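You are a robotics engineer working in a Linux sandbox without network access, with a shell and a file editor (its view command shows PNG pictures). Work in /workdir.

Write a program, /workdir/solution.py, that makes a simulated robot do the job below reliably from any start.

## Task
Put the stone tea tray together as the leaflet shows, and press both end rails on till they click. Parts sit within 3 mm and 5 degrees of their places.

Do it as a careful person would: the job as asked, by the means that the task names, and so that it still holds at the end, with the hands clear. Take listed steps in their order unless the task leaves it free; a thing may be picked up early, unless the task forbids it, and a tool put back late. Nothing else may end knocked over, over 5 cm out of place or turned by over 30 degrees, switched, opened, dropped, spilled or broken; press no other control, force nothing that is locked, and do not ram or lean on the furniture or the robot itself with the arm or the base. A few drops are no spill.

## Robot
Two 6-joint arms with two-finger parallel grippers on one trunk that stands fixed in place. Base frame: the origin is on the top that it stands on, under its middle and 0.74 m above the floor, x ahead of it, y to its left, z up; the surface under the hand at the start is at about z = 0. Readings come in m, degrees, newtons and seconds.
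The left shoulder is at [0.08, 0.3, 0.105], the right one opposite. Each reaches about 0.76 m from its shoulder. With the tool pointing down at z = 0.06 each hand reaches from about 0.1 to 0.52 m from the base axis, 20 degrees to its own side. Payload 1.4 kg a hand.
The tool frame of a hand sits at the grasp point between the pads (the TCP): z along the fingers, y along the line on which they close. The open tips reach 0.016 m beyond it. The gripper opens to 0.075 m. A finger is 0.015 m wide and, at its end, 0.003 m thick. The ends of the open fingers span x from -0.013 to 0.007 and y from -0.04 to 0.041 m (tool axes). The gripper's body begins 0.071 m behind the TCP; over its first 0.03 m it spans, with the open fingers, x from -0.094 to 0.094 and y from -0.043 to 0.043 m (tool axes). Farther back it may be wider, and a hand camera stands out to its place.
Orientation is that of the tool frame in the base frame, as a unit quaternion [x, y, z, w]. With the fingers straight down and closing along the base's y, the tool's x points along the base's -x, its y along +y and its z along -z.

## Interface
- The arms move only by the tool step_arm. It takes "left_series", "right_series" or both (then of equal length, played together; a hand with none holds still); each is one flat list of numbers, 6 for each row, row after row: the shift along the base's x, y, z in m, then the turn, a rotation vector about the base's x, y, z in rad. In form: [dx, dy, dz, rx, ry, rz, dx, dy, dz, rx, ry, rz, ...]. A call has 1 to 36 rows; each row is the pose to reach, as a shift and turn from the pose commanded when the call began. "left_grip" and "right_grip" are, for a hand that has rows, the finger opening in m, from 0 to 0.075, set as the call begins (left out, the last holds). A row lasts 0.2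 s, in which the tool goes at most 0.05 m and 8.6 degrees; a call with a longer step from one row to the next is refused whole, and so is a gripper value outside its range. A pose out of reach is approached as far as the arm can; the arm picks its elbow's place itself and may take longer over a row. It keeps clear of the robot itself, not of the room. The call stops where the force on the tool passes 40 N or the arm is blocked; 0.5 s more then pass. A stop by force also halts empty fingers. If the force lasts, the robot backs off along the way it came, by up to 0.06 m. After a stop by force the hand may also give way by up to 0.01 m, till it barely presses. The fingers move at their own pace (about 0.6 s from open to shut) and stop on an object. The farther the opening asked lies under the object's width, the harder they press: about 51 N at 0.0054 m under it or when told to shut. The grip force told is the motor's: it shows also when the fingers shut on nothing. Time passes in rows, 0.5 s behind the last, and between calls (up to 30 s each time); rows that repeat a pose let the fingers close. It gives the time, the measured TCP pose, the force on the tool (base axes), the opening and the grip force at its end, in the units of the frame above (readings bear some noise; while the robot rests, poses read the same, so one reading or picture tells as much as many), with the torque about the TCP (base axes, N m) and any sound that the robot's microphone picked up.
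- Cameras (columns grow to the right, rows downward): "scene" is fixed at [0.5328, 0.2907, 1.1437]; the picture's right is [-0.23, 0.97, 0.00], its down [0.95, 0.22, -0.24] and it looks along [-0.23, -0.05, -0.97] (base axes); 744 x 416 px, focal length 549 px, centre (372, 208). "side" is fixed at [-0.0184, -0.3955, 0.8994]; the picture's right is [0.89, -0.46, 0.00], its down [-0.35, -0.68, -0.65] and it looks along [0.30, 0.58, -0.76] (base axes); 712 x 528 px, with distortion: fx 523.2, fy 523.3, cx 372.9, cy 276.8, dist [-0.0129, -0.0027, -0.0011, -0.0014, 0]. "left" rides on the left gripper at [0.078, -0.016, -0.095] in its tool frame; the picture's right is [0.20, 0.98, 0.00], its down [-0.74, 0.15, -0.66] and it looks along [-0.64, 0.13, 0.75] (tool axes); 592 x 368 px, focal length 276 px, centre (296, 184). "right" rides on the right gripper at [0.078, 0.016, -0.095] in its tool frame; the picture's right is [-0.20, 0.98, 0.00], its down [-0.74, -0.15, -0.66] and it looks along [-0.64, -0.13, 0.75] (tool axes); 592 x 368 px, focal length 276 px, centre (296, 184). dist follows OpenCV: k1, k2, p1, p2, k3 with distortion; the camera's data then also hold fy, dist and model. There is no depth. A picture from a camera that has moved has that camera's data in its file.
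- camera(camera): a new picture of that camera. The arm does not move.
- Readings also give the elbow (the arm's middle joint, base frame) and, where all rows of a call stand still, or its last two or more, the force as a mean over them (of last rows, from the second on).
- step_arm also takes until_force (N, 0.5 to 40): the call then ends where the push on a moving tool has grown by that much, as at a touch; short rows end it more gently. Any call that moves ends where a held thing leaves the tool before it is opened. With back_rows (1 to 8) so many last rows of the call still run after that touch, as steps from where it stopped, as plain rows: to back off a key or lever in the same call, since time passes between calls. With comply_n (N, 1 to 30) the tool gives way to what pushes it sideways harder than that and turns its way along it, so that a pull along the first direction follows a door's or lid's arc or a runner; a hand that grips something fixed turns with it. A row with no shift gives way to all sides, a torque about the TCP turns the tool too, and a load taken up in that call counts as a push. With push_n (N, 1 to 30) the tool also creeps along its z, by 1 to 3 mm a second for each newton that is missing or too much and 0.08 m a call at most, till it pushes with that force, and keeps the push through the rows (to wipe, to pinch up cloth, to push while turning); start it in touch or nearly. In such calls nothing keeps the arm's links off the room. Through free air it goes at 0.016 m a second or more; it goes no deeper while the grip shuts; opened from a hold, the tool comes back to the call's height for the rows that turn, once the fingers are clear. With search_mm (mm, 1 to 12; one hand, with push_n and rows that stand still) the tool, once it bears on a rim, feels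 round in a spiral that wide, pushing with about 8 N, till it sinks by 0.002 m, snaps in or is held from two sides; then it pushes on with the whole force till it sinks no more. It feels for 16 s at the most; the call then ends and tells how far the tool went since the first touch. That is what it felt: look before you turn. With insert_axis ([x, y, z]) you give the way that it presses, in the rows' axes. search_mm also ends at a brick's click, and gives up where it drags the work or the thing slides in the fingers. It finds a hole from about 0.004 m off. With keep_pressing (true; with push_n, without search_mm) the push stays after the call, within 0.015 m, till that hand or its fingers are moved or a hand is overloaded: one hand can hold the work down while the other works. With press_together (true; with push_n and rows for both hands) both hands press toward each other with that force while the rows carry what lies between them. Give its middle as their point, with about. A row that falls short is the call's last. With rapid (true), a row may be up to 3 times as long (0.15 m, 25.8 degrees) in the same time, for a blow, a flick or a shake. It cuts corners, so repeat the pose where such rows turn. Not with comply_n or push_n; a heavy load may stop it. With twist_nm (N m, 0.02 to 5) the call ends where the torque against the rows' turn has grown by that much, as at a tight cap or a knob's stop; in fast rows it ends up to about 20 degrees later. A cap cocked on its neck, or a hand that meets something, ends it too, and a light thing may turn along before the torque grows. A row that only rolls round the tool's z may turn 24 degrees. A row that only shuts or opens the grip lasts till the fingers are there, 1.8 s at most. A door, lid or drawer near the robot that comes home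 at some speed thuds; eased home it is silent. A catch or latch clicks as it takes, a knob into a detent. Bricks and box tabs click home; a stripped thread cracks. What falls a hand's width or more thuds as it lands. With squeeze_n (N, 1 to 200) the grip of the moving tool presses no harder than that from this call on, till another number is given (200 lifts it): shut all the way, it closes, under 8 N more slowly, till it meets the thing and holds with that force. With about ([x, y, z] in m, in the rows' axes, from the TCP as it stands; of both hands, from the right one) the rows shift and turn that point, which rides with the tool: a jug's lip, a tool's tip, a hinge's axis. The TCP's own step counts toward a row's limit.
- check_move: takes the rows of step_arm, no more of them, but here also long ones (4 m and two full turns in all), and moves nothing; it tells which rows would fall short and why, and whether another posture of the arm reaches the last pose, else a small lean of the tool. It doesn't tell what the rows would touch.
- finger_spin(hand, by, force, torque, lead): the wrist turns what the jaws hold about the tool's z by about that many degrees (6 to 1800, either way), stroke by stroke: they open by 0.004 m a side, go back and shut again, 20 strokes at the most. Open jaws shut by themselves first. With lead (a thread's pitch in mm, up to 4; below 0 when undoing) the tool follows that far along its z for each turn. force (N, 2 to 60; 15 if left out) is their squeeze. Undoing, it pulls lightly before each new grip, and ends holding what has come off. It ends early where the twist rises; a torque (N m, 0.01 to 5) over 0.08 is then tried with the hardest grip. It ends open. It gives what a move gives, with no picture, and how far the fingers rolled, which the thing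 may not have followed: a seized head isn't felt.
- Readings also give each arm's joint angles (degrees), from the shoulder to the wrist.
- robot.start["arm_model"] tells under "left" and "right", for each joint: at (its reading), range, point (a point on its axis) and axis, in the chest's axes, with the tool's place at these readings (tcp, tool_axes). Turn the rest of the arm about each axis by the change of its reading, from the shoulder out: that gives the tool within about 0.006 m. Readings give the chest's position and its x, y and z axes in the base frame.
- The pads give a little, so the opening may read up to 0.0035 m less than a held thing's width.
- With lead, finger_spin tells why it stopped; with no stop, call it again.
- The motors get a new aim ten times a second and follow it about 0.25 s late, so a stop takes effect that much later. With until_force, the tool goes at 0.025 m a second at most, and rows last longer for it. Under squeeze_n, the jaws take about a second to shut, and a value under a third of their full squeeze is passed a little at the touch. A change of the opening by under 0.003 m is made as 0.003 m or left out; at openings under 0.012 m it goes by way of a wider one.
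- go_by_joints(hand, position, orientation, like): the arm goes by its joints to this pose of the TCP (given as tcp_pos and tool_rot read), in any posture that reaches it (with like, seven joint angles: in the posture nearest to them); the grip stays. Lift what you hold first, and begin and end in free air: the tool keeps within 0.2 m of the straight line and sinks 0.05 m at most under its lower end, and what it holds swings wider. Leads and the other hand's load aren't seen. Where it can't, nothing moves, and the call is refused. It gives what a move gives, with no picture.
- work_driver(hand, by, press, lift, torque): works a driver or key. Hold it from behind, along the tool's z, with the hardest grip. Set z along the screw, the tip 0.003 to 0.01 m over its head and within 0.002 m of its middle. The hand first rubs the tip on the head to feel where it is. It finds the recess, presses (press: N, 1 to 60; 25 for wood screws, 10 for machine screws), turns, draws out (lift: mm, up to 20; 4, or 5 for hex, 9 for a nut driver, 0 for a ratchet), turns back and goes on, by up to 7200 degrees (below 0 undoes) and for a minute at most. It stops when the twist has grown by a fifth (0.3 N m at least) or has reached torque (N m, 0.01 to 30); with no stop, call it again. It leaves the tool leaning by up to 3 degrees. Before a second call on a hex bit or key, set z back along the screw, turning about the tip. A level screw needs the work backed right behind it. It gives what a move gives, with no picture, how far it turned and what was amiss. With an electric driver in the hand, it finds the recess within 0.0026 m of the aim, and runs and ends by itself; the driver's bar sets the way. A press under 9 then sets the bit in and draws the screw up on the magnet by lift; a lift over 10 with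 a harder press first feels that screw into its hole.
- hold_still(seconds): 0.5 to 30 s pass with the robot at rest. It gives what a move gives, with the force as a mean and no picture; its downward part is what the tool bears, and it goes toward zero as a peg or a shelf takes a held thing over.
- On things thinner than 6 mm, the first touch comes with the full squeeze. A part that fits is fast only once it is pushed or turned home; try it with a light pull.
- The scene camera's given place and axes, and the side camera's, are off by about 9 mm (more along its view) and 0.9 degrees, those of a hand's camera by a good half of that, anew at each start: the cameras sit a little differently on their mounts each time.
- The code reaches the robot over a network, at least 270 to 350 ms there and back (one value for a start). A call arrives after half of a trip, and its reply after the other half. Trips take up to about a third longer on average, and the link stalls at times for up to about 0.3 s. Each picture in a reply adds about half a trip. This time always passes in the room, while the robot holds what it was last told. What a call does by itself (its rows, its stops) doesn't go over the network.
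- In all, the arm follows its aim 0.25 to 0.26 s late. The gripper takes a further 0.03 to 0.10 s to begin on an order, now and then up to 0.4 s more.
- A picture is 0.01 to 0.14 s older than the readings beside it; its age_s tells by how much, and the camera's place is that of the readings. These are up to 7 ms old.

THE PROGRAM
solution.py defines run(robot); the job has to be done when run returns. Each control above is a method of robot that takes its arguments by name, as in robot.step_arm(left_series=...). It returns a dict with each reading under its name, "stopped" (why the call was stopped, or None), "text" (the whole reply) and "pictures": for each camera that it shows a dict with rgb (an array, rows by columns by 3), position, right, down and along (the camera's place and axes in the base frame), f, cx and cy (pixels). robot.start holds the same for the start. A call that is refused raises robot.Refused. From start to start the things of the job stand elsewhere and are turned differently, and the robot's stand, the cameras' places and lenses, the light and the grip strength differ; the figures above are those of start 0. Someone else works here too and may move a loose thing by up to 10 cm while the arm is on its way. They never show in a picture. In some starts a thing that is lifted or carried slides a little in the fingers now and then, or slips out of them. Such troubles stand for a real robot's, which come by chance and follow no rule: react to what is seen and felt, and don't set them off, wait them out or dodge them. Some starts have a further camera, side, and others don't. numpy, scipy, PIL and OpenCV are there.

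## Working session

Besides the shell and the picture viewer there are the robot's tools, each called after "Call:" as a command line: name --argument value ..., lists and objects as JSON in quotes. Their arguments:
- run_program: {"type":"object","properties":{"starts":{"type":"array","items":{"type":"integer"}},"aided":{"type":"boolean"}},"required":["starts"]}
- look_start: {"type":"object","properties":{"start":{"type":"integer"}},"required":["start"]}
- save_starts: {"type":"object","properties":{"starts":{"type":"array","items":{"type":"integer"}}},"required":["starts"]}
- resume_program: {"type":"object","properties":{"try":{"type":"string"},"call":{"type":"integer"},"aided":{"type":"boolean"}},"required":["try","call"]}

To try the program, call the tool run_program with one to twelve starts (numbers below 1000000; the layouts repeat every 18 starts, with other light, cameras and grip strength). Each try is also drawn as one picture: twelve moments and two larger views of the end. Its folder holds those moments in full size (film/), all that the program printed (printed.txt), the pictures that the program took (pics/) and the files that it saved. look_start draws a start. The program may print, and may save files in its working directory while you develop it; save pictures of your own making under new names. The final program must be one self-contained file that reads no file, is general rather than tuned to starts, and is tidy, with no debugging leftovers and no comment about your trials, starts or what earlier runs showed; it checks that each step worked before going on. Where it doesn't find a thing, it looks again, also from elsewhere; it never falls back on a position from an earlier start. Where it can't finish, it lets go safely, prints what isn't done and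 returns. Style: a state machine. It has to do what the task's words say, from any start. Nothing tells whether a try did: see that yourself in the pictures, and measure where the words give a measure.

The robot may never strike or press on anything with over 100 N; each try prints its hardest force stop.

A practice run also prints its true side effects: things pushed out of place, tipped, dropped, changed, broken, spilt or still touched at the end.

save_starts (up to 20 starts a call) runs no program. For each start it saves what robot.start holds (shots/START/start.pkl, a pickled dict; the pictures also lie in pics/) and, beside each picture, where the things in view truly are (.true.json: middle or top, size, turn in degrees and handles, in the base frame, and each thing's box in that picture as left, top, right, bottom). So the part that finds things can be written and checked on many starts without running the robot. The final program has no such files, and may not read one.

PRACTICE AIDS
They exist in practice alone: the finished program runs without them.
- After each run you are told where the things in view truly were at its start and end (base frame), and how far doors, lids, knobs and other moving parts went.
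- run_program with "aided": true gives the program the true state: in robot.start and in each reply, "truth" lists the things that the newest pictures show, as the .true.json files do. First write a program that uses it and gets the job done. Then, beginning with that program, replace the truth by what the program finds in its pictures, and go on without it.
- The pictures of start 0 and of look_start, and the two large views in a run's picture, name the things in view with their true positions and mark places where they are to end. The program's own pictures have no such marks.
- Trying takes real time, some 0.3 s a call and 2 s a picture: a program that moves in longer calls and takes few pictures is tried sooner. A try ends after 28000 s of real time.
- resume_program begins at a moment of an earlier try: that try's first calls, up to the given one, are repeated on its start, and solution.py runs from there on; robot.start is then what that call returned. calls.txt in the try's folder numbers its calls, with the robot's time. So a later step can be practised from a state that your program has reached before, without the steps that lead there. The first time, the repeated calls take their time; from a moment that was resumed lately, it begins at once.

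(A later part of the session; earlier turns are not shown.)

View /workdir/viz/a.png

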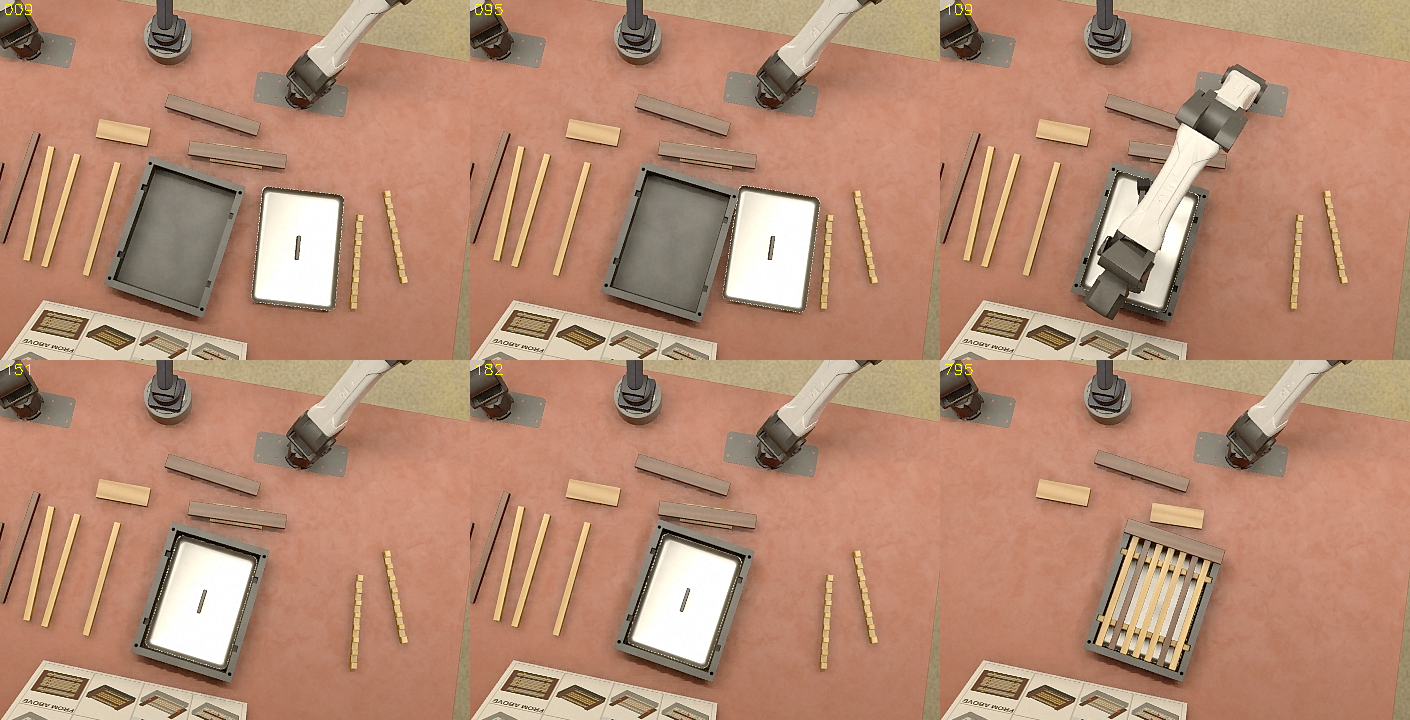

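```bash
cd /workdir; ls; wc -l src/*; cat src/f_plan*
```

```text
dev
pics
runs
shots
solution.py
src
start0
viz
   323 src/a_geom.py
   232 src/b_shapes.py
   203 src/c_vision.py
   212 src/d_survey.py
   182 src/e_arm.py
   299 src/f_plan.py
   113 src/g_a_study.py
   213 src/g_senses.py
   668 src/h_job.py
  2445 total


# ---------------------------------------------------------------- planning

Plan = namedtuple("Plan", "cost arm hold pick target")
LEAFLET_LEAN = 36
FIXTURES = np.array([[(-1, -1, -1), (1, 1, -0.002)], [(0, 0, 0), (0, 0, 1.2)],
                     [(0.06, 0.3, 0), (0.06, 0.3, 0.11)], [(0.06, -0.3, 0), (0.06, -0.3, 0.11)]])
FIXTURE_RADII = (0, 0.04, 0.054, 0.054)
GRIPPER_BODY = np.array([*itertools.product((-90, -55, -20, 15), (-45, 0, 45), (-66, -100)),
                         *itertools.product((-80, -10), (-35, 35), (-140, -180)),
                         *itertools.product((70, 106), (-36, 0, 36), (-89, -125))]) * MM
FINGER_LEVELS = ((16, 3.1, -8), (6, 4.3, -13), (-12, 7.5, -29), (-24, 12.6, -40), (-35, 17.2, -50), (-56, 27, -70))
FINGER_SKIN = np.array([(x, y, z) for z, y, back in FINGER_LEVELS for x in np.linspace(back, 6, 4)]) * MM
OPEN_HAND = np.sort([[(back, s * 37.5, z), (6, s * (37.5 + y), front)]
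                     for (front, _, _), (z, y, back) in zip(FINGER_LEVELS, FINGER_LEVELS[1:]) for s in SIGNS]
                    + [[PALM.min(0), PALM.max(0)]], axis=1) * MM
LEANS = (0, 8, -10, 16, -20, 24, -30, 32)
EASY_LEAN, HARD_LEAN = 10, 20
LINK_RADIUS = 0.045
CRUISE = 0.12
MEETING = shift(0.28, 0, 0.18)
RETREAT = shift(z=-0.05)
ROOM = 2.5
EASY = 4.0
PEG = 11 * MM
MARGIN = 11 * MM


def skin(shape):
    """Points along the edges of a shape's outer box."""
    counts = np.ceil((shape.high - shape.low) / 0.02).astype(int) + 1
    points = np.array(list(itertools.product(*map(np.linspace, shape.low, shape.high, counts))))
    return points[((points == shape.low) | (points == shape.high)).sum(1) >= 2]


def hand_points(gap):
    fingers = FINGER_SKIN + (0, gap / 2, 0)
    return np.vstack([fingers, fingers * (1, -1, 1), GRIPPER_BODY])


def fingers_down(yaw, lean):
    """The tool in a frame at its fingertips."""
    return turn("z", yaw) @ turn("y", -lean) @ DOWN @ shift(z=-FINGERTIP)


def hold_pose(kind, offset, end, lean):
    """The tool in the frame of a part that it holds, offset towards the end that its camera is over."""
    height = kind.grip.depth + 7 * MM * abs(np.sin(lean * DEG))
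    return turn("z", end) @ shift(-offset, 0, height) @ fingers_down(0, lean)


def holds(kind, offsets, leans=LEANS):
    """The ways to hold a part, as (cost, tool pose in its frame)."""
    for offset, end, lean in itertools.product(offsets, (0, 180), leans):
        yield (lean / (10 if lean > 0 else 16)) ** 2 + offsets.index(offset), hold_pose(kind, offset, end, lean)


def rolls(grip):
    """The ways to tip the hand over a part's long axis, so little that the closing fingers set
    the part straight, as (cost, change of the hold)."""
    for roll in (0, 6, -6, 12, -12):
        rise = (grip.width / 2 + 8 * MM) * abs(np.sin(roll * DEG))
        if rise < 3.2 * MM:
            yield abs(roll) / 3, shift(z=grip.depth + rise) @ turn("x", roll) @ shift(z=-grip.depth)


def reach(arm, T):
    """Joint readings for a tool pose, if it is well within the arm's range."""
    q, outward = arm.tool.readings_for(T), (T - arm.base)[:2, 3]
    farther = solve_joints(arm.base, shift(*outward * 8 * MM / np.linalg.norm(outward)) @ T)
    return q if joint_room(q) > ROOM and joint_room(farther) > 0 else None


def lean_needed(arm, tray, places):
    """How far the hand has to lean for the most awkward of these places in a tray."""
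    def serves(kind, seat, lean):
        poses = [shift(z=height) @ tray @ seat for height in (0, kind.fit.entry + 0.01)]
        return any(all(reach(arm, T @ hold) is not None for T in poses)
                   for _, hold in holds(kind, kind.grip.offsets, [lean]))
    return max(next((abs(lean) for lean in LEANS if serves(*place, lean)), 90) for place in places)


def raised(arm, T, height, radius=1.0):
    """Joint angles above a tool pose, drawn in to a radius and leaning as much as they must."""
    outward = T[:2, 3] - arm.base[:2, 3]
    bearing = turn("z", np.arctan2(outward[1], outward[0]) / DEG)
    centre = arm.base[:2, 3] + outward * np.clip(radius / np.linalg.norm(outward), 0, 1)
    for lean in range(0, 46, 3):
        tilt = bearing @ turn("y", -lean) @ bearing.T
        q = arm.tool.readings_for(shift(*centre, max(height, T[2, 3])) @ tilt @ pose(rotation=T[:3, :3]))
        if q is not None and q[3] < JOINT_MAX[3] - ROOM and q[3] > JOINT_MIN[3] + ROOM:
            return q.clip(JOINT_MIN + ROOM, JOINT_MAX - ROOM)
    return None


def lifted(arm, height):
    """Joint angles with the tool at a height above where it is, as straight above it as can be."""
    q, swing = raised(arm, arm.tool.world, height), max(0, height - arm.tool.world[2, 3]) / 0.4 / DEG
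    return arm.tool.q - (0, swing, 0, 0, 0, 0) if q is None else q


class Planner:
    """Finds grasps, viewpoints and routes among things, each a pose and its kind."""

    def __init__(self, things):
        self.things = things
        obstacles = [(np.eye(4), FIXTURES), *((T, kind.shape.boxes) for T, kind in things)]
        self.into = np.array([inverse(T) for T, boxes in obstacles for _ in boxes])
        self.boxes = np.concatenate([boxes for _, boxes in obstacles])
        self.radii = np.pad(FIXTURE_RADII, (0, len(self.boxes) - len(FIXTURES)))[:, None]

    def distance(self, points, first=0):
        local = points @ self.into[first:, :3, :3].transpose(0, 2, 1) + self.into[first:, None, :3, 3]
        outside = np.maximum(self.boxes[first:, :1] - local, local - self.boxes[first:, 1:]).clip(0)
        return (np.sqrt(np.square(outside).sum(-1)) - self.radii[first:]).min(0)

    def clearance(self, arm, path, points):
        """Least distance of the forearm and of points that ride with the tool from all obstacles."""
        frames = np.array([links(arm.tool.base.local, q + arm.tool.errors[0]) for q in path])
        carried = points @ frames[:, 6, :3, :3].transpose(0, 2, 1) + frames[:, None, 6, :3, 3]
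        forearm = np.linspace(frames[:, 2, :3, 3], frames[:, 3, :3, 3], 5).reshape(-1, 3)
        return min(self.distance(carried.reshape(-1, 3)).min(), self.distance(forearm).min() - LINK_RADIUS)

    def route(self, arm, goal, gap, load):
        """Corners of a clear way to the goal: straight if it is near, else over the top."""
        points, start = np.vstack([hand_points(gap), *load]), arm.tool.q
        here, there = arm.tool.world, arm.tool.at(goal)
        options = [[start, goal]] if stride(arm.base, start, goal, 0.15) < 1 else []
        for height, radius in ((CRUISE, 1), (CRUISE + 0.02, 0.36), (0.17, 0.3), (0.2, 0.24), (0.25, 0.3)):
            options.append([lifted(arm, CRUISE), raised(arm, here, height, radius),
                            raised(arm, there, height, radius), raised(arm, there, CRUISE)])
        best, widest = None, 1 * MM
        for corners in options:
            if all(q is not None for q in corners):
                margin = self.clearance(arm, densify(corners, 4), points)
                if margin > max(3 * MM, min(0.022, self.clearance(arm, [corners[0], corners[-1]], points) - 2 * MM)):
                    return [*corners, goal]
                if margin > widest:
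                    best, widest = [*corners, goal], margin
        if best is None:
            raise Setback(f"the {arm.hand} arm has no clear way")
        return best

    def strain(self, arm, T, gap, rise):
        """What it costs to work at a tool pose and to rise from it; infinite if it can't be done."""
        q, above = reach(arm, T), reach(arm, shift(z=rise) @ T)
        if q is None or above is None or raised(arm, T, CRUISE) is None:
            return np.inf
        tips = self.distance(apply(T, hand_points(gap)[:2 * len(FINGER_SKIN)])).min()
        body = self.clearance(arm, [q], GRIPPER_BODY)
        if tips < 0.5 * MM or body < 6 * MM or not arm.clears_itself(q):
            return np.inf
        return (max(0, 1 - tips / (5 * MM)) + 3 * max(0, 1 - body / 0.02)
                + max(0, 1 - min(joint_room(q), joint_room(above)) / 8) + (q[5] / 150) ** 2)

    def picks(self, arm, kind, source, offsets=None):
        """The ways to take a part where it lies, as (cost, hold, tool pose in the part's frame)."""
        found = []
        for cost, hold in holds(kind, offsets or kind.grip.offsets):
            for extra, roll in rolls(kind.grip):
                total = cost + extra + self.strain(arm, source @ roll @ hold, kind.grip.width + MARGIN, 0.025)
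                if total < np.inf:
                    found.append((total, hold, roll @ hold))
                    break
        return sorted(found, key=lambda entry: entry[0])

    def transfer(self, arm, kind, picks, target, rise, care=0):
        """The cheapest of some picks that also sets the part down at a target, either way round;
        `care` weighs how much a leaning hand hinders that."""
        best = Plan(np.inf, arm, None, None, None)
        for cost, hold, pick in picks:
            for turned in (target, target @ turn("z", 180)):
                if cost < best.cost:
                    total = cost + care * 66 * (1 + hold[2, 2]) + self.strain(arm, turned @ hold, kind.grip.width, rise)
                    best = Plan(total, arm, hold, pick, turned) if total < best.cost else best
        return best

    def relay(self, offers, kind, taker, seat, rise):
        """A move to a free spot on the table, from which another arm or a better grasp does the rest;
        `offers` holds the picks of each arm, and the seat is None if it is of no account yet."""
        edges, best = skin(kind.shape), Plan(np.inf, None, None, None, None)
        ways = [(cost, hold, hold) for cost, hold in holds(kind, kind.grip.offsets)]
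        limit = EASY if seat is None else max(EASY, self.transfer(taker, kind, ways, seat, rise).cost + 2)
        grid = itertools.product(np.arange(0.14, 0.53, 0.025), np.arange(-0.55, 0.56, 0.025), range(0, 180, 15))
        spots = np.array([shift(x, y, min(kind.rest, PEG)) @ turn("z", angle) for x, y, angle in grid])
        for arm, picks in offers.items():
            far = np.array([np.linalg.norm(spots[:, :2, 3] - a.base[:2, 3], axis=1) for a in (arm, taker)])
            order, tries = np.argsort(np.abs(far - 0.3).max(0)), 60
            for spot in spots[order]:
                if not picks or not tries or limit == np.inf or best.cost < picks[0][0] + limit - EASY + 1:
                    break
                if self.distance(apply(spot, edges), 1).min() > 0.02:
                    tries -= 1
                    first = self.transfer(arm, kind, picks[:6], spot, 0.03)
                    if first.cost < best.cost:
                        again = self.picks(taker, kind, spot)
                        rest = self.transfer(taker, kind, again, spot if seat is None else seat, rise).cost
                        if rest < limit and first.cost + rest < best.cost:
                            best = first._replace(cost=first.cost + rest)
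        return best

    def meeting(self, giver, taker, lying, hold, kind, seat):
        """The taker's plan for a fallen part that the giver holds out, top first; its target is the
        pose of the upright part. A grasp that also does for the seat is preferred."""
        takes = [(cost + min(6, self.transfer(taker, kind, [(0, take, take)], seat, kind.fit.entry).cost), take)
                 for cost, take in holds(kind, kind.grip.offsets, LEANS[:3])]
        best, offer = Plan(np.inf, taker, None, None, None), inverse(lying.upright) @ hold
        for swing, roll, end in itertools.product((0, 25, -25), (45, 65, 90), (0, 180)):
            T = MEETING @ turn("z", swing) @ turn("x", -roll * SIDE[taker.hand]) @ turn("z", end)
            if reach(giver, T @ offer @ RETREAT) is None:
                continue
            first = self.strain(giver, T @ offer, lying.grip.width, 0)
            beside = Planner([*self.things, (T @ offer, HAND)])
            for cost, take in takes:
                if first + cost < best.cost and reach(taker, T @ shift(z=0.06) @ take) is not None:
                    total = first + cost + beside.strain(taker, T @ take, kind.grip.width + MARGIN, 0)
                    best = Plan(total, taker, take, take, T) if total < best.cost else best
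        return best

    def fingertips_on(self, arm, spot):
        """How shut fingers press on a spot with little load on the wrist, as (cost, tool pose in its frame)."""
        def cost(tool):
            q = reach(arm, spot @ tool)
            if q is None:
                return np.inf
            lead = 30 * bracing(links(arm.base, q))
            return (self.strain(arm, spot @ tool, 0, 0.03) + np.abs(lead[3:]).sum() / 4 + 20 * (1 + tool[2, 2])
                    + max(0, -joint_room(q + lead)))
        tools = [fingers_down(yaw, lean) for lean in (0, 8, -8, 16, -16, 24, -24, 32) for yaw in range(0, 360, 15)]
        return min(((cost(tool), tool) for tool in tools), key=lambda entry: entry[0])

    def tray_shift(self, arm, tray, places, moved):
        """The shortest free move of the tray that makes its places easiest to reach; None if none helps.
        Together with what it has `moved` already, it stays near its place unless a seat is hard to reach."""
        inward = (arm.base - tray)[:3, 3] * (1, 1, 0) * np.sign(apart(arm.base, tray) - 0.3)
        best, move = lean_needed(arm, tray, places), None
        for length, angle in itertools.product((0.022, 0.032, 0.042), (0, 20, -20, 45, -45)):
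            step = apply(turn("z", angle), inward) / np.linalg.norm(inward)
            room = self.distance(apply(pose(step * length + 0.013 * UP) @ tray, skin(TRAY.shape)), 1).min()
            if room > 9 * MM and (np.linalg.norm(moved + step * length) < 0.046 or best > HARD_LEAN):
                lean = max(EASY_LEAN, lean_needed(arm, pose(step * (length - 5 * MM)) @ tray, places))
                lean -= length * np.cos(angle * DEG) * (lean > EASY_LEAN)
                if lean < best:
                    best, move = lean, step * length
        return move

    def tray_handle(self, arm, tray, move):
        """The plan to shift the tray by one of its walls: in line with its middle, and with room
        for the wrist to brace itself."""
        best = Plan(np.inf, arm, None, None, None)
        for wall in WALLS:
            for cost, hold, pick in self.picks(arm, WALL, tray @ wall):
                q = reach(arm, pose(move) @ tray @ wall @ pick)
                if q is not None and np.allclose(hold, pick):
                    lever = np.cross((tray @ wall @ pick - tray)[:3, 3], move)[2] / np.linalg.norm(move)
                    cost += abs(lever) / 0.03 + max(0, q[3] - 62) / 3
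                    best = Plan(cost, arm, wall, pick, pose(move)) if cost < best.cost else best
        return best

    def slide(self, arms, kind, source):
        """The plan for the shortest free push on one end of a part, after which a hand can take it."""
        body = apply(source, skin(kind.shape) * (1, 1, 0.3) + 0.6 * kind.shape.high[2] * UP)
        beside = Planner([*self.things, (source, kind)])
        for length, end in itertools.product((0.03, 0.05, 0.08, 0.12), SIGNS):
            way = -end * level(source)[:3, 0]
            gaps = np.array([self.distance(body + far * way, 1) for far in np.linspace(0, length + 0.01, 10)])
            touching = (gaps[..., None] < (1 * MM, 6 * MM)).sum(1)
            if (touching > touching[0] + (0, 1)).any():
                continue
            if not any(self.picks(arm, kind, pose(length * way) @ source, kind.grip.offsets + kind.grip.spare)
                       for arm in arms):
                continue
            behind = source @ shift(end * (kind.shape.high[0] + 0.02), 0, 5 * MM)
            move = pose((length + 0.016) * way)
            for lean, yaw, arm in itertools.product(LEANS, (0, 180, 90, 270), arms):
                T = level(behind, behind[2, 3]) @ fingers_down(yaw, lean)
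                if beside.strain(arm, T, 0, 0.03) + self.strain(arm, move @ T, 0, 0.03) < np.inf:
                    return Plan(length, arm, None, inverse(source) @ T, move)
        return None

    def viewpoints(self, arm, shape, T, margin):
        """Joint angles from which the hand camera shows a shape, as (worth, angles, eye), best first."""
        points, found = apply(T, skin(shape)), []
        top, mount = apply(T, (0, 0, shape.high[2])), arm.camera.local
        backs, heights, leans = (-0.05, 0, 0.04, 0.08, 0.15, 0.24, 0.33), (0.08, 0.12, 0.17), (-30, -15, 0, 15)
        for yaw, back, height, lean in itertools.product(range(0, 360, 30), backs, heights, leans):
            tool = pose(top) @ turn("z", heading(T) + yaw) @ shift(-back, 0, height) @ turn("y", -lean) @ DOWN
            q = solve_joints(arm.tool.base.local, tool)
            if joint_room(q) > 8:
                seen, eye = apply(inverse(tool @ mount), points), (tool @ mount)[:3, 3]
                inside = (np.abs(seen[:, :2]) < seen[:, 2:] * (1, 0.62)).all(1)
                inside &= ~blocked(mount[:3, 3], apply(mount, seen), OPEN_HAND, 0)
                sharpness = ((eye - top)[2] / np.square(seen).sum(1)).mean() ** 0.5
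                found.append((inside.mean() ** 2 * sharpness, q - arm.tool.errors[0], eye))
        found.sort(key=lambda entry: -entry[0])
        clear = (view for view in found
                 if view[0] > 0.2 and self.clearance(arm, [view[1]], hand_points(Arm.WIDE_OPEN)) > margin)
        return list(itertools.islice(clear, 60))
```

```bash
cd /workdir; cat src/h_job*
```

```text
# ---------------------------------------------------------------- the job

DRAWN_IN = np.array([0, -15.7, 96.3, 84.4, 0, 0])
PARKED = (np.array([140, 25, 57, 82, 0, 0]), np.array([100, -15.7, 96.3, 84.4, 0, 0]))
PAN_BIAS = 1 * MM  # how much nearer than it is a held pan looks to the camera of that hand
PATCH = Shape([[(-140, -70, 0), (140, 70, 50)]], [], BLUE)
PATCHES = [shift(x, y) @ turn("z", 90) for y in (0.45, 0.15, -0.15, -0.45) for x in (0.22, 0.42)]


def ends_of(shape):
    return np.array([(shape.low[0], 0, 0), (shape.high[0], 0, 0)])


class Hands(Senses):
    """The moves and checks that the states of the job share."""

    def __init__(self, robot):
        super().__init__(robot)
        self.todo = [Place(kind, seat) for kind in LEAFLET_STEPS for seat in kind.seats]
        self.plan, self.relayed, self.eyes, self.awkward = None, False, [], []

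    @property
    def fitter(self):
        return min(self.arms, key=lambda arm: apart(self.tray.world, arm.base))

    @property
    def seat(self):
        return self.tray.world @ self.todo[0].seat

    @property
    def headroom(self):
        """How far above the seat a grasp still has to be in easy reach."""
        return self.kind.fit.entry + 0.01

    def other(self, arm):
        return next(other for other in self.arms if other is not arm)

    def set_plan(self, plan, relayed):
        """A plan that leads to the seat follows the tray."""
        self.plan = plan if relayed else plan._replace(target=inverse(self.tray.world) @ plan.target)
        self.relayed = relayed

    def go(self, arm, goal, gap=None):
        if goal is None:
            raise Setback(f"the {arm.hand} arm can't reach there")
        load = [apply(self.part.local, skin(self.kind.shape))] if self.holder is arm else []
        corners = self.planner(with_part=not load).route(arm, goal, arm.gap if gap is None else gap, load)
        arm.travel(corners, **({} if gap is None else arm.opening(gap)))

    @staticmethod
    def joints_for(arm, T):
        goal = arm.tool.readings_for(T)
        if joint_room(goal) < -1.5:
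            raise Setback(f"the {arm.hand} arm can't reach there")
        return goal

    def glide(self, arm, T, **options):
        arm.glide(self.joints_for(arm, T), **options)

    @staticmethod
    def rise(arm, height):
        arm.glide(lifted(arm, arm.tool.world[2, 3] + height))

    def park(self, arm, where=PARKED[0]):
        """Swings an arm out of the way; a held part stays over the table, turned clear of the upper arm."""
        folded, last_swing = DRAWN_IN, 100
        if arm is self.holder:
            folded, last_swing = DRAWN_IN + (0, 0, 0, 0, 0, np.copysign(90, arm.tool.q[5])), 60
            where = folded + (last_swing, 0, 0, 0, 0, 0)
        goal = where * (SIDE[arm.hand], 1, 1, 1, 1, 1)
        if np.abs(arm.tool.q - goal).max() > 3:
            swings = [folded + (swing, 0, 0, 0, 0, 0) for swing in (arm.tool.q[0], last_swing * SIDE[arm.hand])]
            arm.travel([lifted(arm, CRUISE), *swings, goal])

    def make_way_for(self, arm):
        self.park(self.other(arm))

    def view_of(self, shape, T, arms=None):
        """Brings the nearest free hand to where its camera shows a shape well, from a side that it has
        not looked from lately and with the wrist not turned far; None if there is no such place."""
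        options, free = [], arms or [arm for arm in self.arms if arm is not self.holder]
        for arm in sorted(free, key=lambda arm: apart(T, arm.base) - 0.1 * (arm is self.fitter)):
            if len(options) < 15:
                near = raised(arm, level(T) @ DOWN, 0.06, 0.4)
                near = arm.tool.q if near is None or apart(arm.tool.world, T) < 0.12 else near * (1, 1, 1, 1, 1, 0)
                for worth, q, eye in self.planner(with_part=True).viewpoints(arm, shape, T, 0.025):
                    novelty = min([0.15] + [np.linalg.norm(eye - used) for used in self.eyes])
                    options.append((worth * novelty / (1 + np.abs(q - near).max() / 150), arm, q, eye))
        if not options:
            return None
        _, arm, goal, eye = max(options, key=lambda option: option[0])
        self.eyes.append(eye)
        self.make_way_for(arm)
        self.go(arm, goal, Arm.WIDE_OPEN)
        return self.look(arm)

    def close_views(self, arm):
        """Up to three views of the part at hand on the tray, each taken when it is asked for."""
        for _ in range(3):
            view = self.view_of(self.kind.shape, self.part.world, [arm])
            if view and self.see_tray(view):
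                yield view

    def study(self, kind, shape, T, radius, view=None, enough=2.2):
        """Looks for a part from three sides of a shape at a pose, and takes it for the part at hand."""
        views = []
        for _ in range(3):
            view = view or self.view_of(shape, T)
            views, view = views + ([self.keep(view, T)] if view else []), None
        known = self.tray_things() + [(thing.pose, thing.kind) for thing in self.loose if thing.camera is None]
        worth, posture, found = Study(views, kind, known).recognise(T, radius) if views else (0, None, None)
        if worth < enough:
            return False
        self.kind, self.loose = posture, [thing for thing in self.loose if not same_place(thing.pose, found)]
        self.part.reset(found, spread(2, 2, 1.5, 2, 0.7, 0.7))
        return True

    def straddle(self, arm, kind, frame, pick, see, wider=0):
        """Sets the open fingers round a thing, looking and correcting on the way; above it they are opened
        `wider` if there is room, to show its far end."""
        above, gap = shift(z=kind.shape.high[2] - kind.grip.depth + 0.012), kind.grip.width + MARGIN
        wider *= self.planner().distance(apply(frame() @ above @ pick, hand_points(gap + wider))).min() > 4 * MM
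        self.go(arm, arm.tool.readings_for(frame() @ above @ pick), gap + wider)
        for lift, tolerance in ((above, 3 * MM), (np.eye(4), 2.5 * MM)):
            if wider and lift is not above:
                arm.grip(gap)
            for attempt in range(4):
                if attempt or lift is not above:
                    self.glide(arm, frame() @ lift @ pick)
                if not see(self.look(arm)):
                    raise Setback(f"the {kind.name} is not under the hand")
                miss = np.linalg.norm((frame() @ lift @ pick - arm.tool.world)[:3, 3])
                if miss < tolerance:
                    break
            if miss > 2 * tolerance:
                if lift is not above and kind not in (PAN, WALL):
                    self.bumps += [frame() @ pick @ shift(y=side * (arm.gap / 2 + 2 * MM)) for side in SIGNS]
                raise Setback(f"the hand stays {miss / MM:.0f} mm from its place at the {kind.name}")

    @staticmethod
    def gripping(arm, kind):
        return abs(arm.gap - kind.grip.width + 1 * MM) < 2.5 * MM

    def check_grip(self, arm, kind):
        if not self.gripping(arm, kind):
            raise Setback(f"the fingers read {arm.gap / MM:.0f} mm, so they don't hold the {kind.name}")

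    def clamp(self, hold, rise):
        """Takes in that shut fingers centre the part and set it straight; it may rise a little as they do."""
        self.part.loosen(spread(0.6, 10, rise, 20, 0.3, 10))
        for _ in range(2):
            self.part.pin(inverse(hold), spread(FREE, 0.4, FREE, 0.7, FREE, 0.3))

    def let_go(self, arm, parent):
        arm.relax()
        self.part.attach(parent)
        arm.grip(self.kind.grip.width + 8 * MM)
        self.rise(arm, 0.03)

    def over_target(self, height):
        """The pose of the part at a height above the place that it is bound for."""
        return (np.eye(4) if self.relayed else self.tray.world) @ shift(z=height) @ self.plan.target

    def holding(self, height):
        return self.over_target(height) @ inverse(self.part.local)

    def height_left(self):
        """How far the held part still is above its place, at the fingers."""
        return self.plan.arm.tool.world[2, 3] - self.holding(0)[2, 3]

    def off_target(self, height):
        """How far the ends of the part lie from where they would be at a height above its place."""
        ends = ends_of(self.kind.shape)
        return apply(self.part.world, ends) - apply(self.over_target(height), ends)

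    def near_seat(self, beside, above):
        if self.relayed:
            return False
        miss = self.off_target(0)
        return np.abs(miss[:, :2]).max() < beside and miss[:, 2].max() < above

    def hover(self, height, tolerance):
        """Looks and corrects till the held part is at a height straight above its seat."""
        arm = self.plan.arm
        for attempt in range(4):
            self.check_grip(arm, self.kind)
            view = self.look(arm)
            self.see_held(view, not attempt)
            if not self.see_tray(view) and not attempt and not self.see_tray(self.look_from_above()):
                return False
            miss = np.abs(self.off_target(height)).max(0)
            if np.hypot(*miss[:2]) < tolerance and miss[2] < 3 * MM:
                break
            self.glide(arm, self.holding(height))
        return True

    def feel_in(self, before, stroke, scale):
        """Makes one stroke, with its waves scaled; tells whether the part followed."""
        arm, lead = self.plan.arm, np.copysign(1, self.plan.hold[0, 3])
        end, goals = lead * (self.kind.shape.high[0] - 7 * MM), []
        widths, periods = np.transpose([stroke.along, stroke.across, stroke.about])
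        for row, (low, high, outward) in enumerate(np.linspace(before.goal, stroke.goal, stroke.rows + 1) * MM):
            along, across, about = scale * widths * np.sin(2 * np.pi * row / periods)
            T = shift(end + lead * outward, 0, low) @ exp(spread(along, across, yaw=about))
            T = T @ turn("y", (high - low) / (2 * end) / DEG) @ shift(-end)
            T = self.over_target(0) @ T @ inverse(self.part.local)
            goals.append(self.joints_for(arm, T))
        arm.trace(np.vstack([steps(arm.base, arm.tool.q, goals[0], 4 * MM), *goals[1:]]))
        return arm.tool.world[2, 3] - T[2, 3] < 4.5 * MM


class Assembly(Hands):
    """The state machine. Each state is a method that does one step, checks it and returns the
    next state; a `Setback`, a refused call or a failed computation in any of them leads to `recover`."""
    MOST_SETBACKS, MOST_STEPS, MOST_PULLS = 12, 150, 4

    def __init__(self, robot):
        super().__init__(robot)
        self.troubles = (Setback, robot.Refused, ValueError)
        self.calibrated, self.lost, self.pulled = [], None, np.zeros(3)
        self.setbacks = self.steps = self.tries = self.pulls = 0

    def run(self):
        state = self.take_stock
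        while state:
            try:
                state = state()
            except self.troubles as trouble:
                state = self.retry(self.recover, trouble)
            self.steps += 1
            if state and (self.setbacks >= self.MOST_SETBACKS or self.steps >= self.MOST_STEPS):
                state = self.give_up()

    def retry(self, state, reason):
        print(f"Setback: {reason}.")
        self.setbacks += 1
        return state

    # ---- finding things

    def take_stock(self):
        """Clears the scene camera's view and finds the tray and all that lies about."""
        for arm in sorted(self.arms, key=lambda arm: SIDE[arm.hand] * arm.tool.q[0]):
            self.park(arm, PARKED[self.setbacks % 4 == 3])
        self.survey()
        if not self.tray_known:
            return self.search
        if self.holder:
            return self.carry
        return self.inspect if self.kind else self.choose

    def calibrate(self):
        """Learns an arm's errors from views of the tray."""
        arm = next(arm for arm in (self.fitter, *self.arms) if arm not in self.calibrated)
        towards, used, seen = (self.tray.world - arm.base)[:2, 3], [], 0
        bearing = turn("z", np.arctan2(towards[1], towards[0]) / DEG)
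        goal = solve_joints(arm.base, arm.base @ bearing @ shift(0.22, 0, 0.06) @ DOWN)
        self.make_way_for(arm)
        while seen < 7 and len(used) < seen + 3:
            self.go(arm, goal, Arm.WIDE_OPEN)
            used.append(goal)
            seen += self.see_tray(self.look(arm), [STILL]) is not None
            views = self.planner().viewpoints(arm, TRAY.shape, self.tray.world, 0.035 if seen else 0.06)
            novelty = [worth * np.linalg.norm((np.array(used) - q) * (1, 1, 1, 2, 2, 0.5), axis=1).min()
                       for worth, q, _ in views]
            goal = views[np.argmax(novelty)][1] if views else goal + (8, 0, 0, 0, 0, 0)
        if seen < 5 and (arm is self.fitter or self.setbacks < 2):
            raise Setback(f"the {arm.hand} hand's camera doesn't find the tray")
        self.calibrated.append(arm)
        return self.choose

    def choose(self):
        """Chooses the nearest part for the leaflet's next step, once none is lost."""
        if not self.todo:
            return self.finish
        if len(self.calibrated) < len(self.arms):
            return self.calibrate
        if self.lost is not None:
            return self.trace_lost
        things = self.candidates()
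        if not things:
            return self.search
        thing = min(things, key=lambda thing: apart(thing.pose, self.fitter.base) - 0.5 * min(thing.score, 0.6)
                    + self.is_awkward(thing))
        self.loose.remove(thing)
        return self.turn_to(thing)

    def candidates(self):
        return [thing for thing in self.loose if thing.kind is self.todo[0].kind and not self.is_refuted(thing.pose)]

    def is_awkward(self, thing):
        return any(same_place(thing.pose, T) for T in self.awkward)

    def turn_to(self, thing):
        self.adopt(self.part, thing)
        self.kind = thing.kind
        return self.examine

    def trace_lost(self):
        """Looks round the place where a part was lost, lest it stay lying on the tray."""
        kind = self.todo[0].kind
        one_short = len(self.candidates()) < self.missing(kind)
        if self.study(kind, PATCH, level(self.lost), 0.2, enough=2.2 if one_short else 3.2):
            return self.take_up
        if one_short and self.setbacks % 3:
            raise Setback(f"the lost {kind.name} is not found")
        self.lost = None
        return self.choose

    def search(self):
        """Looks all over the table with the hands for what the scene camera doesn't show."""
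        kind = self.todo[0].kind if self.tray_known else TRAY
        for patch in PATCHES:
            view = self.view_of(PATCH, patch)
            view = view and self.hide_leaflet(view)
            if view and kind is TRAY:
                self.find_tray(view)
                if self.tray_known:
                    return self.carry if self.holder else self.choose
            elif view:
                for thing in self.find_loose(Overview(view)):
< truncated lines 324-364 >
...(offers.values()) and kind.grip.spare:
                offers = {arm: planner.picks(arm, kind, source, kind.grip.spare) for arm in self.arms}
            relay = planner.relay(offers, kind, fitter, self.seat, self.headroom)
            if relay.cost + 5 < plan.cost:
                plan, relayed = relay, True
        if plan.cost == np.inf:
            return self.put_off
        self.set_plan(plan, relayed)
        return self.approach

    def plan_righting(self):
        """Chooses a grasp on a fallen part from which the other hand can take it over."""
        planner, best = self.planner(), Plan(np.inf, None, None, None, None)
        for arm in self.arms:
            for cost, hold, pick in planner.picks(arm, self.kind, self.part.world)[:8]:
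                if cost < best.cost:
                    cost += planner.meeting(arm, self.other(arm), self.kind, hold, self.todo[0].kind, self.seat).cost
                    best = Plan(cost, arm, hold, pick, None) if cost < best.cost else best
        if best.cost == np.inf:
            return self.nudge
        self.set_plan(best, True)
        return self.approach

    def put_off(self):
        """Turns to another part and another seat of the same step, which may make room for these."""
        self.awkward.append(self.part.world)
        self.todo.insert(self.missing(self.todo[0].kind), self.todo.pop(0))
        if self.over_tray(self.part.world) or all(self.is_awkward(thing) for thing in self.candidates()):
            return self.plan_move if len(self.awkward) < 2 else self.nudge
        self.loose.append(Sighting(self.kind, self.part.world))
        self.kind = None
        return self.choose

    def nudge(self):
        """Pushes the part along by one end, to where a hand has room to take it."""
        kind, plan = self.kind, self.planner().slide(self.arms, self.kind, self.part.world)
        if plan is None:
            raise Setback(f"neither hand has room to take the {kind.name}")
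        arm = plan.arm
        self.make_way_for(arm)
        self.go(arm, arm.tool.readings_for(shift(z=0.03) @ self.part.world @ plan.pick), 0)
        self.see_close(self.look(arm))
        start, move = self.part.world @ plan.pick, plan.target[:3, 3]
        self.glide(arm, start)
        self.lost, self.kind = pose(move) @ self.part.world, None
        arm.trace(np.array([self.joints_for(arm, pose(share * move) @ start) for share in np.linspace(0, 1, 25)]))
        self.rise(arm, 0.04)
        return self.retry(self.take_stock, f"the {kind.name} had to be moved to make room for the fingers")

    def plan_pull(self):
        """The plan to shift the tray, if seats are awkward to reach and there is room for it by now."""
        arm, tray = self.fitter, self.tray.world
        if self.pulls >= self.MOST_PULLS or self.over_tray(self.part.world):
            return None
        if lean_needed(arm, tray, self.todo) <= (HARD_LEAN if self.pulls else EASY_LEAN):
            return None
        move = Planner(self.loose_things() + self.part_things()).tray_shift(arm, tray, self.todo, self.pulled)
        return None if move is None else self.planner(with_part=True).tray_handle(arm, tray, move)

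    def draw_tray(self):
        """Shifts the tray a little by one of its walls, so that all its seats come within reach."""
        arm, plan, self.pulls = self.plan.arm, self.plan, self.pulls + 1
        self.make_way_for(arm)
        self.straddle(arm, WALL, lambda: self.tray.world @ plan.hold, plan.pick, self.see_tray)
        arm.grip(0)
        self.check_grip(arm, WALL)
        self.tray.attach(arm.tool)
        start = self.tray.world
        try:
            arm.insist(self.joints_for(arm, plan.target @ arm.tool.world))
            arm.relax()
        finally:
            self.pulled = self.pulled + (self.tray.world - start)[:3, 3]
            self.tray.attach(None)
            self.tray.reset(level(self.tray.world), spread(6, 6, 3, 0.3, 0.3, 4))
            arm.grip(WALL.grip.width + 8 * MM)
        self.rise(arm, 0.03)
        self.kind = None
        return self.take_stock

    def approach(self):
        """Sets the open fingers round the part."""
        arm, pick = self.plan.arm, self.plan.pick
        near_end = apply(inverse(pick), ends_of(self.kind.shape))[:, 0].max()
        self.make_way_for(arm)
        self.straddle(arm, self.kind, lambda: self.part.world, pick, self.see_close, 0.016 * (near_end > 0.065))
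        return self.grasp

    def grasp(self):
        """Shuts the fingers, which centre the part between them, and lifts it."""
        arm, rolled = self.plan.arm, not np.allclose(self.plan.pick, self.plan.hold)
        in_place, source = self.kind is PAN and self.near_seat(8 * MM, 3 * MM), self.part.world
        self.part.attach(arm.tool)
        arm.grip(0)
        self.check_grip(arm, self.kind)
        self.clamp(self.plan.hold, 2 if rolled else 0.5)
        self.tries, self.lost, self.bumps, self.eyes = 0, None, [], []
        if in_place:
            return self.centre
        self.rise(arm, 0.025 + self.over_tray(source) * max(0, TRAY.shape.high[2] - source[2, 3]))
        self.check_grip(arm, self.kind)
        if self.kind.upright is not None:
            return self.hand_over
        return self.set_aside if self.relayed else self.align

    def hand_over(self):
        """Rights a part that had fallen over: the other hand takes it by what should be its top."""
        giver, taker, lying, kind = self.holder, self.other(self.holder), self.kind, self.todo[0].kind
        plan = self.planner().meeting(giver, taker, lying, inverse(self.part.local), kind, self.seat)
        if plan.cost == np.inf:
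            return self.retry(self.put_down, f"the {kind.name} can't be handed over with this grasp")
        self.go(giver, giver.tool.readings_for(plan.target @ inverse(self.part.local @ lying.upright)))
        self.check_grip(giver, lying)
        self.see_held(self.look(giver), True)
        upright = Frame(self.filter, lying.upright, spread(1.5, 1.5, 1.5, 1.5, 1, 1), self.part)

        def see(view):
            doubts = (STILL, spread(6, 4, 4, 2, 2, 2))
            return self.measure(view, upright, kind.shape, doubts, self.hand_things(), False, 0.38, 0.8)

        self.go(taker, taker.tool.readings_for(upright.world @ shift(z=0.06) @ plan.hold), kind.grip.width + MARGIN)
        try:
            self.straddle(taker, kind, lambda: upright.world, plan.hold, see)
            taker.grip(0)
            self.check_grip(taker, kind)
            self.kind, self.relayed = kind, False
            self.part.reset(inverse(taker.tool.world) @ upright.world, spread(1.5, pitch=1), taker.tool)
            self.clamp(plan.hold, 1.5)
        finally:
            free = self.other(self.holder)
            free.grip(0.05)
            self.glide(free, free.tool.world @ RETREAT)
        self.check_grip(taker, kind)
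        self.make_way_for(taker)
        return self.carry

    def carry(self):
        """Chooses how to go on with the part in the hand, as it is held now."""
        if self.kind.upright is not None:
            return self.hand_over
        hold = inverse(self.part.local)
        plan = self.planner().transfer(self.holder, self.kind, [(0, hold, hold)], self.seat, self.headroom)
        if self.relayed or plan.cost == np.inf:
            return self.put_down
        self.set_plan(plan, False)
        return self.align

    def put_down(self):
        """Finds a free spot for the held part, so that it can be taken anew."""
        arm, hold, planner = self.holder, inverse(self.part.local), self.planner()
        for seat in (self.seat, None)[self.kind.upright is not None:]:
            taker = arm if seat is None else self.fitter
            plan = planner.relay({arm: [(0, hold, hold)]}, self.kind, taker, seat, self.headroom)
            if plan.cost < np.inf:
                self.set_plan(plan, True)
                return self.set_aside
        raise Setback(f"there is no free spot for the {self.kind.name}")

    def set_aside(self):
        """Lays the part on the free spot from which it is taken again."""
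        arm = self.plan.arm
        self.go(arm, arm.tool.readings_for(self.holding(0.03)))
        self.check_grip(arm, self.kind)
        self.see_held(self.look(arm), True)
        self.glide(arm, self.holding(-3 * MM))
        if self.height_left() > 7 * MM:
            raise Setback(f"the {self.kind.name} stays {self.height_left() / MM:.0f} mm above the table")
        self.let_go(arm, None)
        kind = self.todo[0].kind
        return self.turn_to(Sighting(kind, level(self.part.world, kind.rest)))

    # ---- putting it in

    def align(self):
        """Brings the part over its seat."""
        arm, entry = self.plan.arm, self.kind.fit.entry
        room = min(joint_room(arm.tool.readings_for(self.holding(height))) for height in (0, entry + 7 * MM))
        self.tries += 1
        if room < 0.5 or self.tries > 3:
            return self.retry(self.put_down, f"the {self.kind.name} doesn't go in with this grasp")
        self.go(arm, raised(arm, self.holding(entry), self.holding(entry + 0.02)[2, 3]))
        if not self.hover(entry + 7 * MM, 2.5 * MM):
            return self.retry(self.take_stock, "the tray is not where it was seen")
        return self.insert

    def insert(self):
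        """Feels the part into its seat, the wider the more often that has failed, and lets go of it."""
        arm, fit = self.plan.arm, self.kind.fit
        scale = (0.75 + 0.25 * self.tries) * (-1) ** (self.tries - 1)
        if all(self.feel_in(*pair, scale) for pair in zip(fit.strokes, fit.strokes[1:])):
            self.glide(arm, self.holding(-4 * MM), step=4 * MM)
        self.tray.loosen(spread(0.3, 0.3, yaw=0.07))
        self.check_grip(arm, self.kind)
        height = self.height_left()
        if height > fit.rest + 2.8 * MM:
            arm.relax()
            self.rise(arm, fit.entry + 0.02 - min(height, fit.entry))
            return self.retry(self.align, f"the {self.kind.name} stays {height / MM:.0f} mm above its seat")
        if self.kind is PAN:
            return self.centre
        self.let_go(arm, self.tray)
        return self.inspect

    def centre(self):
        """Sets the pan down anew till it lies in the middle of its play, and lets go of it."""
        arm = self.plan.arm
        aim = middle = PAN_BIAS * arm.tool.world[:2, 0]
        for attempt in range(5):
            view = self.look(arm)
            self.see_held(view, True)
            self.see_tray(view)
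            miss = self.off_target(0).mean(0)[:2] - middle
            if np.linalg.norm(miss) < 1 * MM:
                break
            aim = aim - 0.6 * miss * (attempt > 0)
            for height in (9 * MM, -2 * MM):
                self.glide(arm, shift(*aim) @ self.holding(height), step=4 * MM)
            self.check_grip(arm, self.kind)
        self.let_go(arm, self.tray)
        return self.inspect

    def inspect(self):
        """Looks whether the part sits in its place."""
        fit, views = self.kind.fit, self.close_views(self.plan.arm)
        play = 0.4 + fit.play / MM / 2
        self.part.reset(shift(z=fit.rest) @ self.plan.target, spread(play, play, 0.4, 0.5, 0.15, play / 3), self.tray)
        doubts = (STILL, spread(3, 2, 6, 1.5, 3, 1), spread(6, 8, 10, 3, 5, 4))
        view = next((view for view in views if self.see_part(view, doubts, enough=0.5, good=0.72)), None)
        miss = self.off_target(fit.rest)
        seen = view and miss[:, 2].min() > -4 * MM
        if not seen or fit is SLAT_FIT and self.falls_short(itertools.chain([view], views)):
            self.part.attach(None)
            self.lost = self.seat
            raise Setback(f"the {self.kind.name} is not seen in its seat")
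        if np.linalg.norm(miss.mean(0)[:2]) > 2.1 * MM or miss[:, 2].max() > 3 * MM:
            distance = np.linalg.norm(miss, axis=1).max()
            return self.retry(self.plan_move, f"the {self.kind.name} lies {distance / MM:.0f} mm off its seat")
        return self.press if self.kind is RAIL else self.tick_off

    def press(self):
        """Presses the middle of a rail down with shut fingers till it clicks."""
        arm, top = self.plan.arm, self.kind.shape.high[2]
        _, tool = self.planner().fingertips_on(arm, self.over_target(top))
        self.go(arm, arm.tool.readings_for(self.over_target(top + 0.02) @ tool), 0)
        if not self.see_tray(self.look(arm)):
            raise Setback("the tray is not under the hand")
        self.glide(arm, self.over_target(top - 2 * MM) @ tool)
        arm.press((22, 30, 38))
        arm.relax()
        self.rise(arm, 0.03)
        return self.tick_off if arm.clicked else self.retry(self.inspect, "the rail did not click")

    def tick_off(self):
        """Notes the step as done; after trouble, other things may lie elsewhere."""
        state = self.take_stock if self.setbacks and len(self.todo) > 1 else self.choose
        self.seated.append(self.todo.pop(0))
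        self.kind, self.lost, self.setbacks, self.steps = None, None, 0, 0
        self.refuted, self.awkward, self.bumps, self.eyes = [], [], [], []
        for arm in self.arms:
            arm.clicked = False
        return state

    # ---- trouble, and the end

    def recover(self):
        """Takes the hands out of the work, and notes where a part has left them."""
        arm = self.holder
        if arm and not self.gripping(arm, self.kind):
            self.lost = self.part.world
            self.part.attach(self.tray if self.near_seat(6 * MM, self.kind.fit.entry + 0.01) else None)
            arm.grip(self.kind.grip.width + 8 * MM)
        if self.part.parent is None:
            self.kind = None
        for arm in self.arms:
            if arm.tool.world[2, 3] < CRUISE - 0.02:
                arm.relax()
                self.rise(arm, 0.03)
        return self.take_stock

    def finish(self):
        for arm in self.arms:
            self.park(arm)
        print("The tea tray is put together.")

    def lay_down(self):
        """Lowers a held part till it touches something, and lets go of it."""
        arm = self.holder
        floor = arm.tool.readings_for(shift(z=-self.part.world[2, 3]) @ arm.tool.world)
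        if floor is not None:
            arm.play([*steps(arm.base, arm.aim, floor, 5 * MM)], until_force=12)
            self.let_go(arm, None)

    def give_up(self):
        """Lays down what is held, takes the hands away and tells what is left to do."""
        for step in (lambda: self.holder and self.put_down()(), lambda: self.holder and self.lay_down(),
                     *(lambda arm=arm: self.park(arm) for arm in self.arms)):
            try:
                step()
            except self.troubles as trouble:
                print(f"Setback: {trouble}.")
        print("Not done:", ", ".join(kind.name for kind, _ in self.todo) or "parking the arms")


def run(robot):
    Assembly(robot).run()
```

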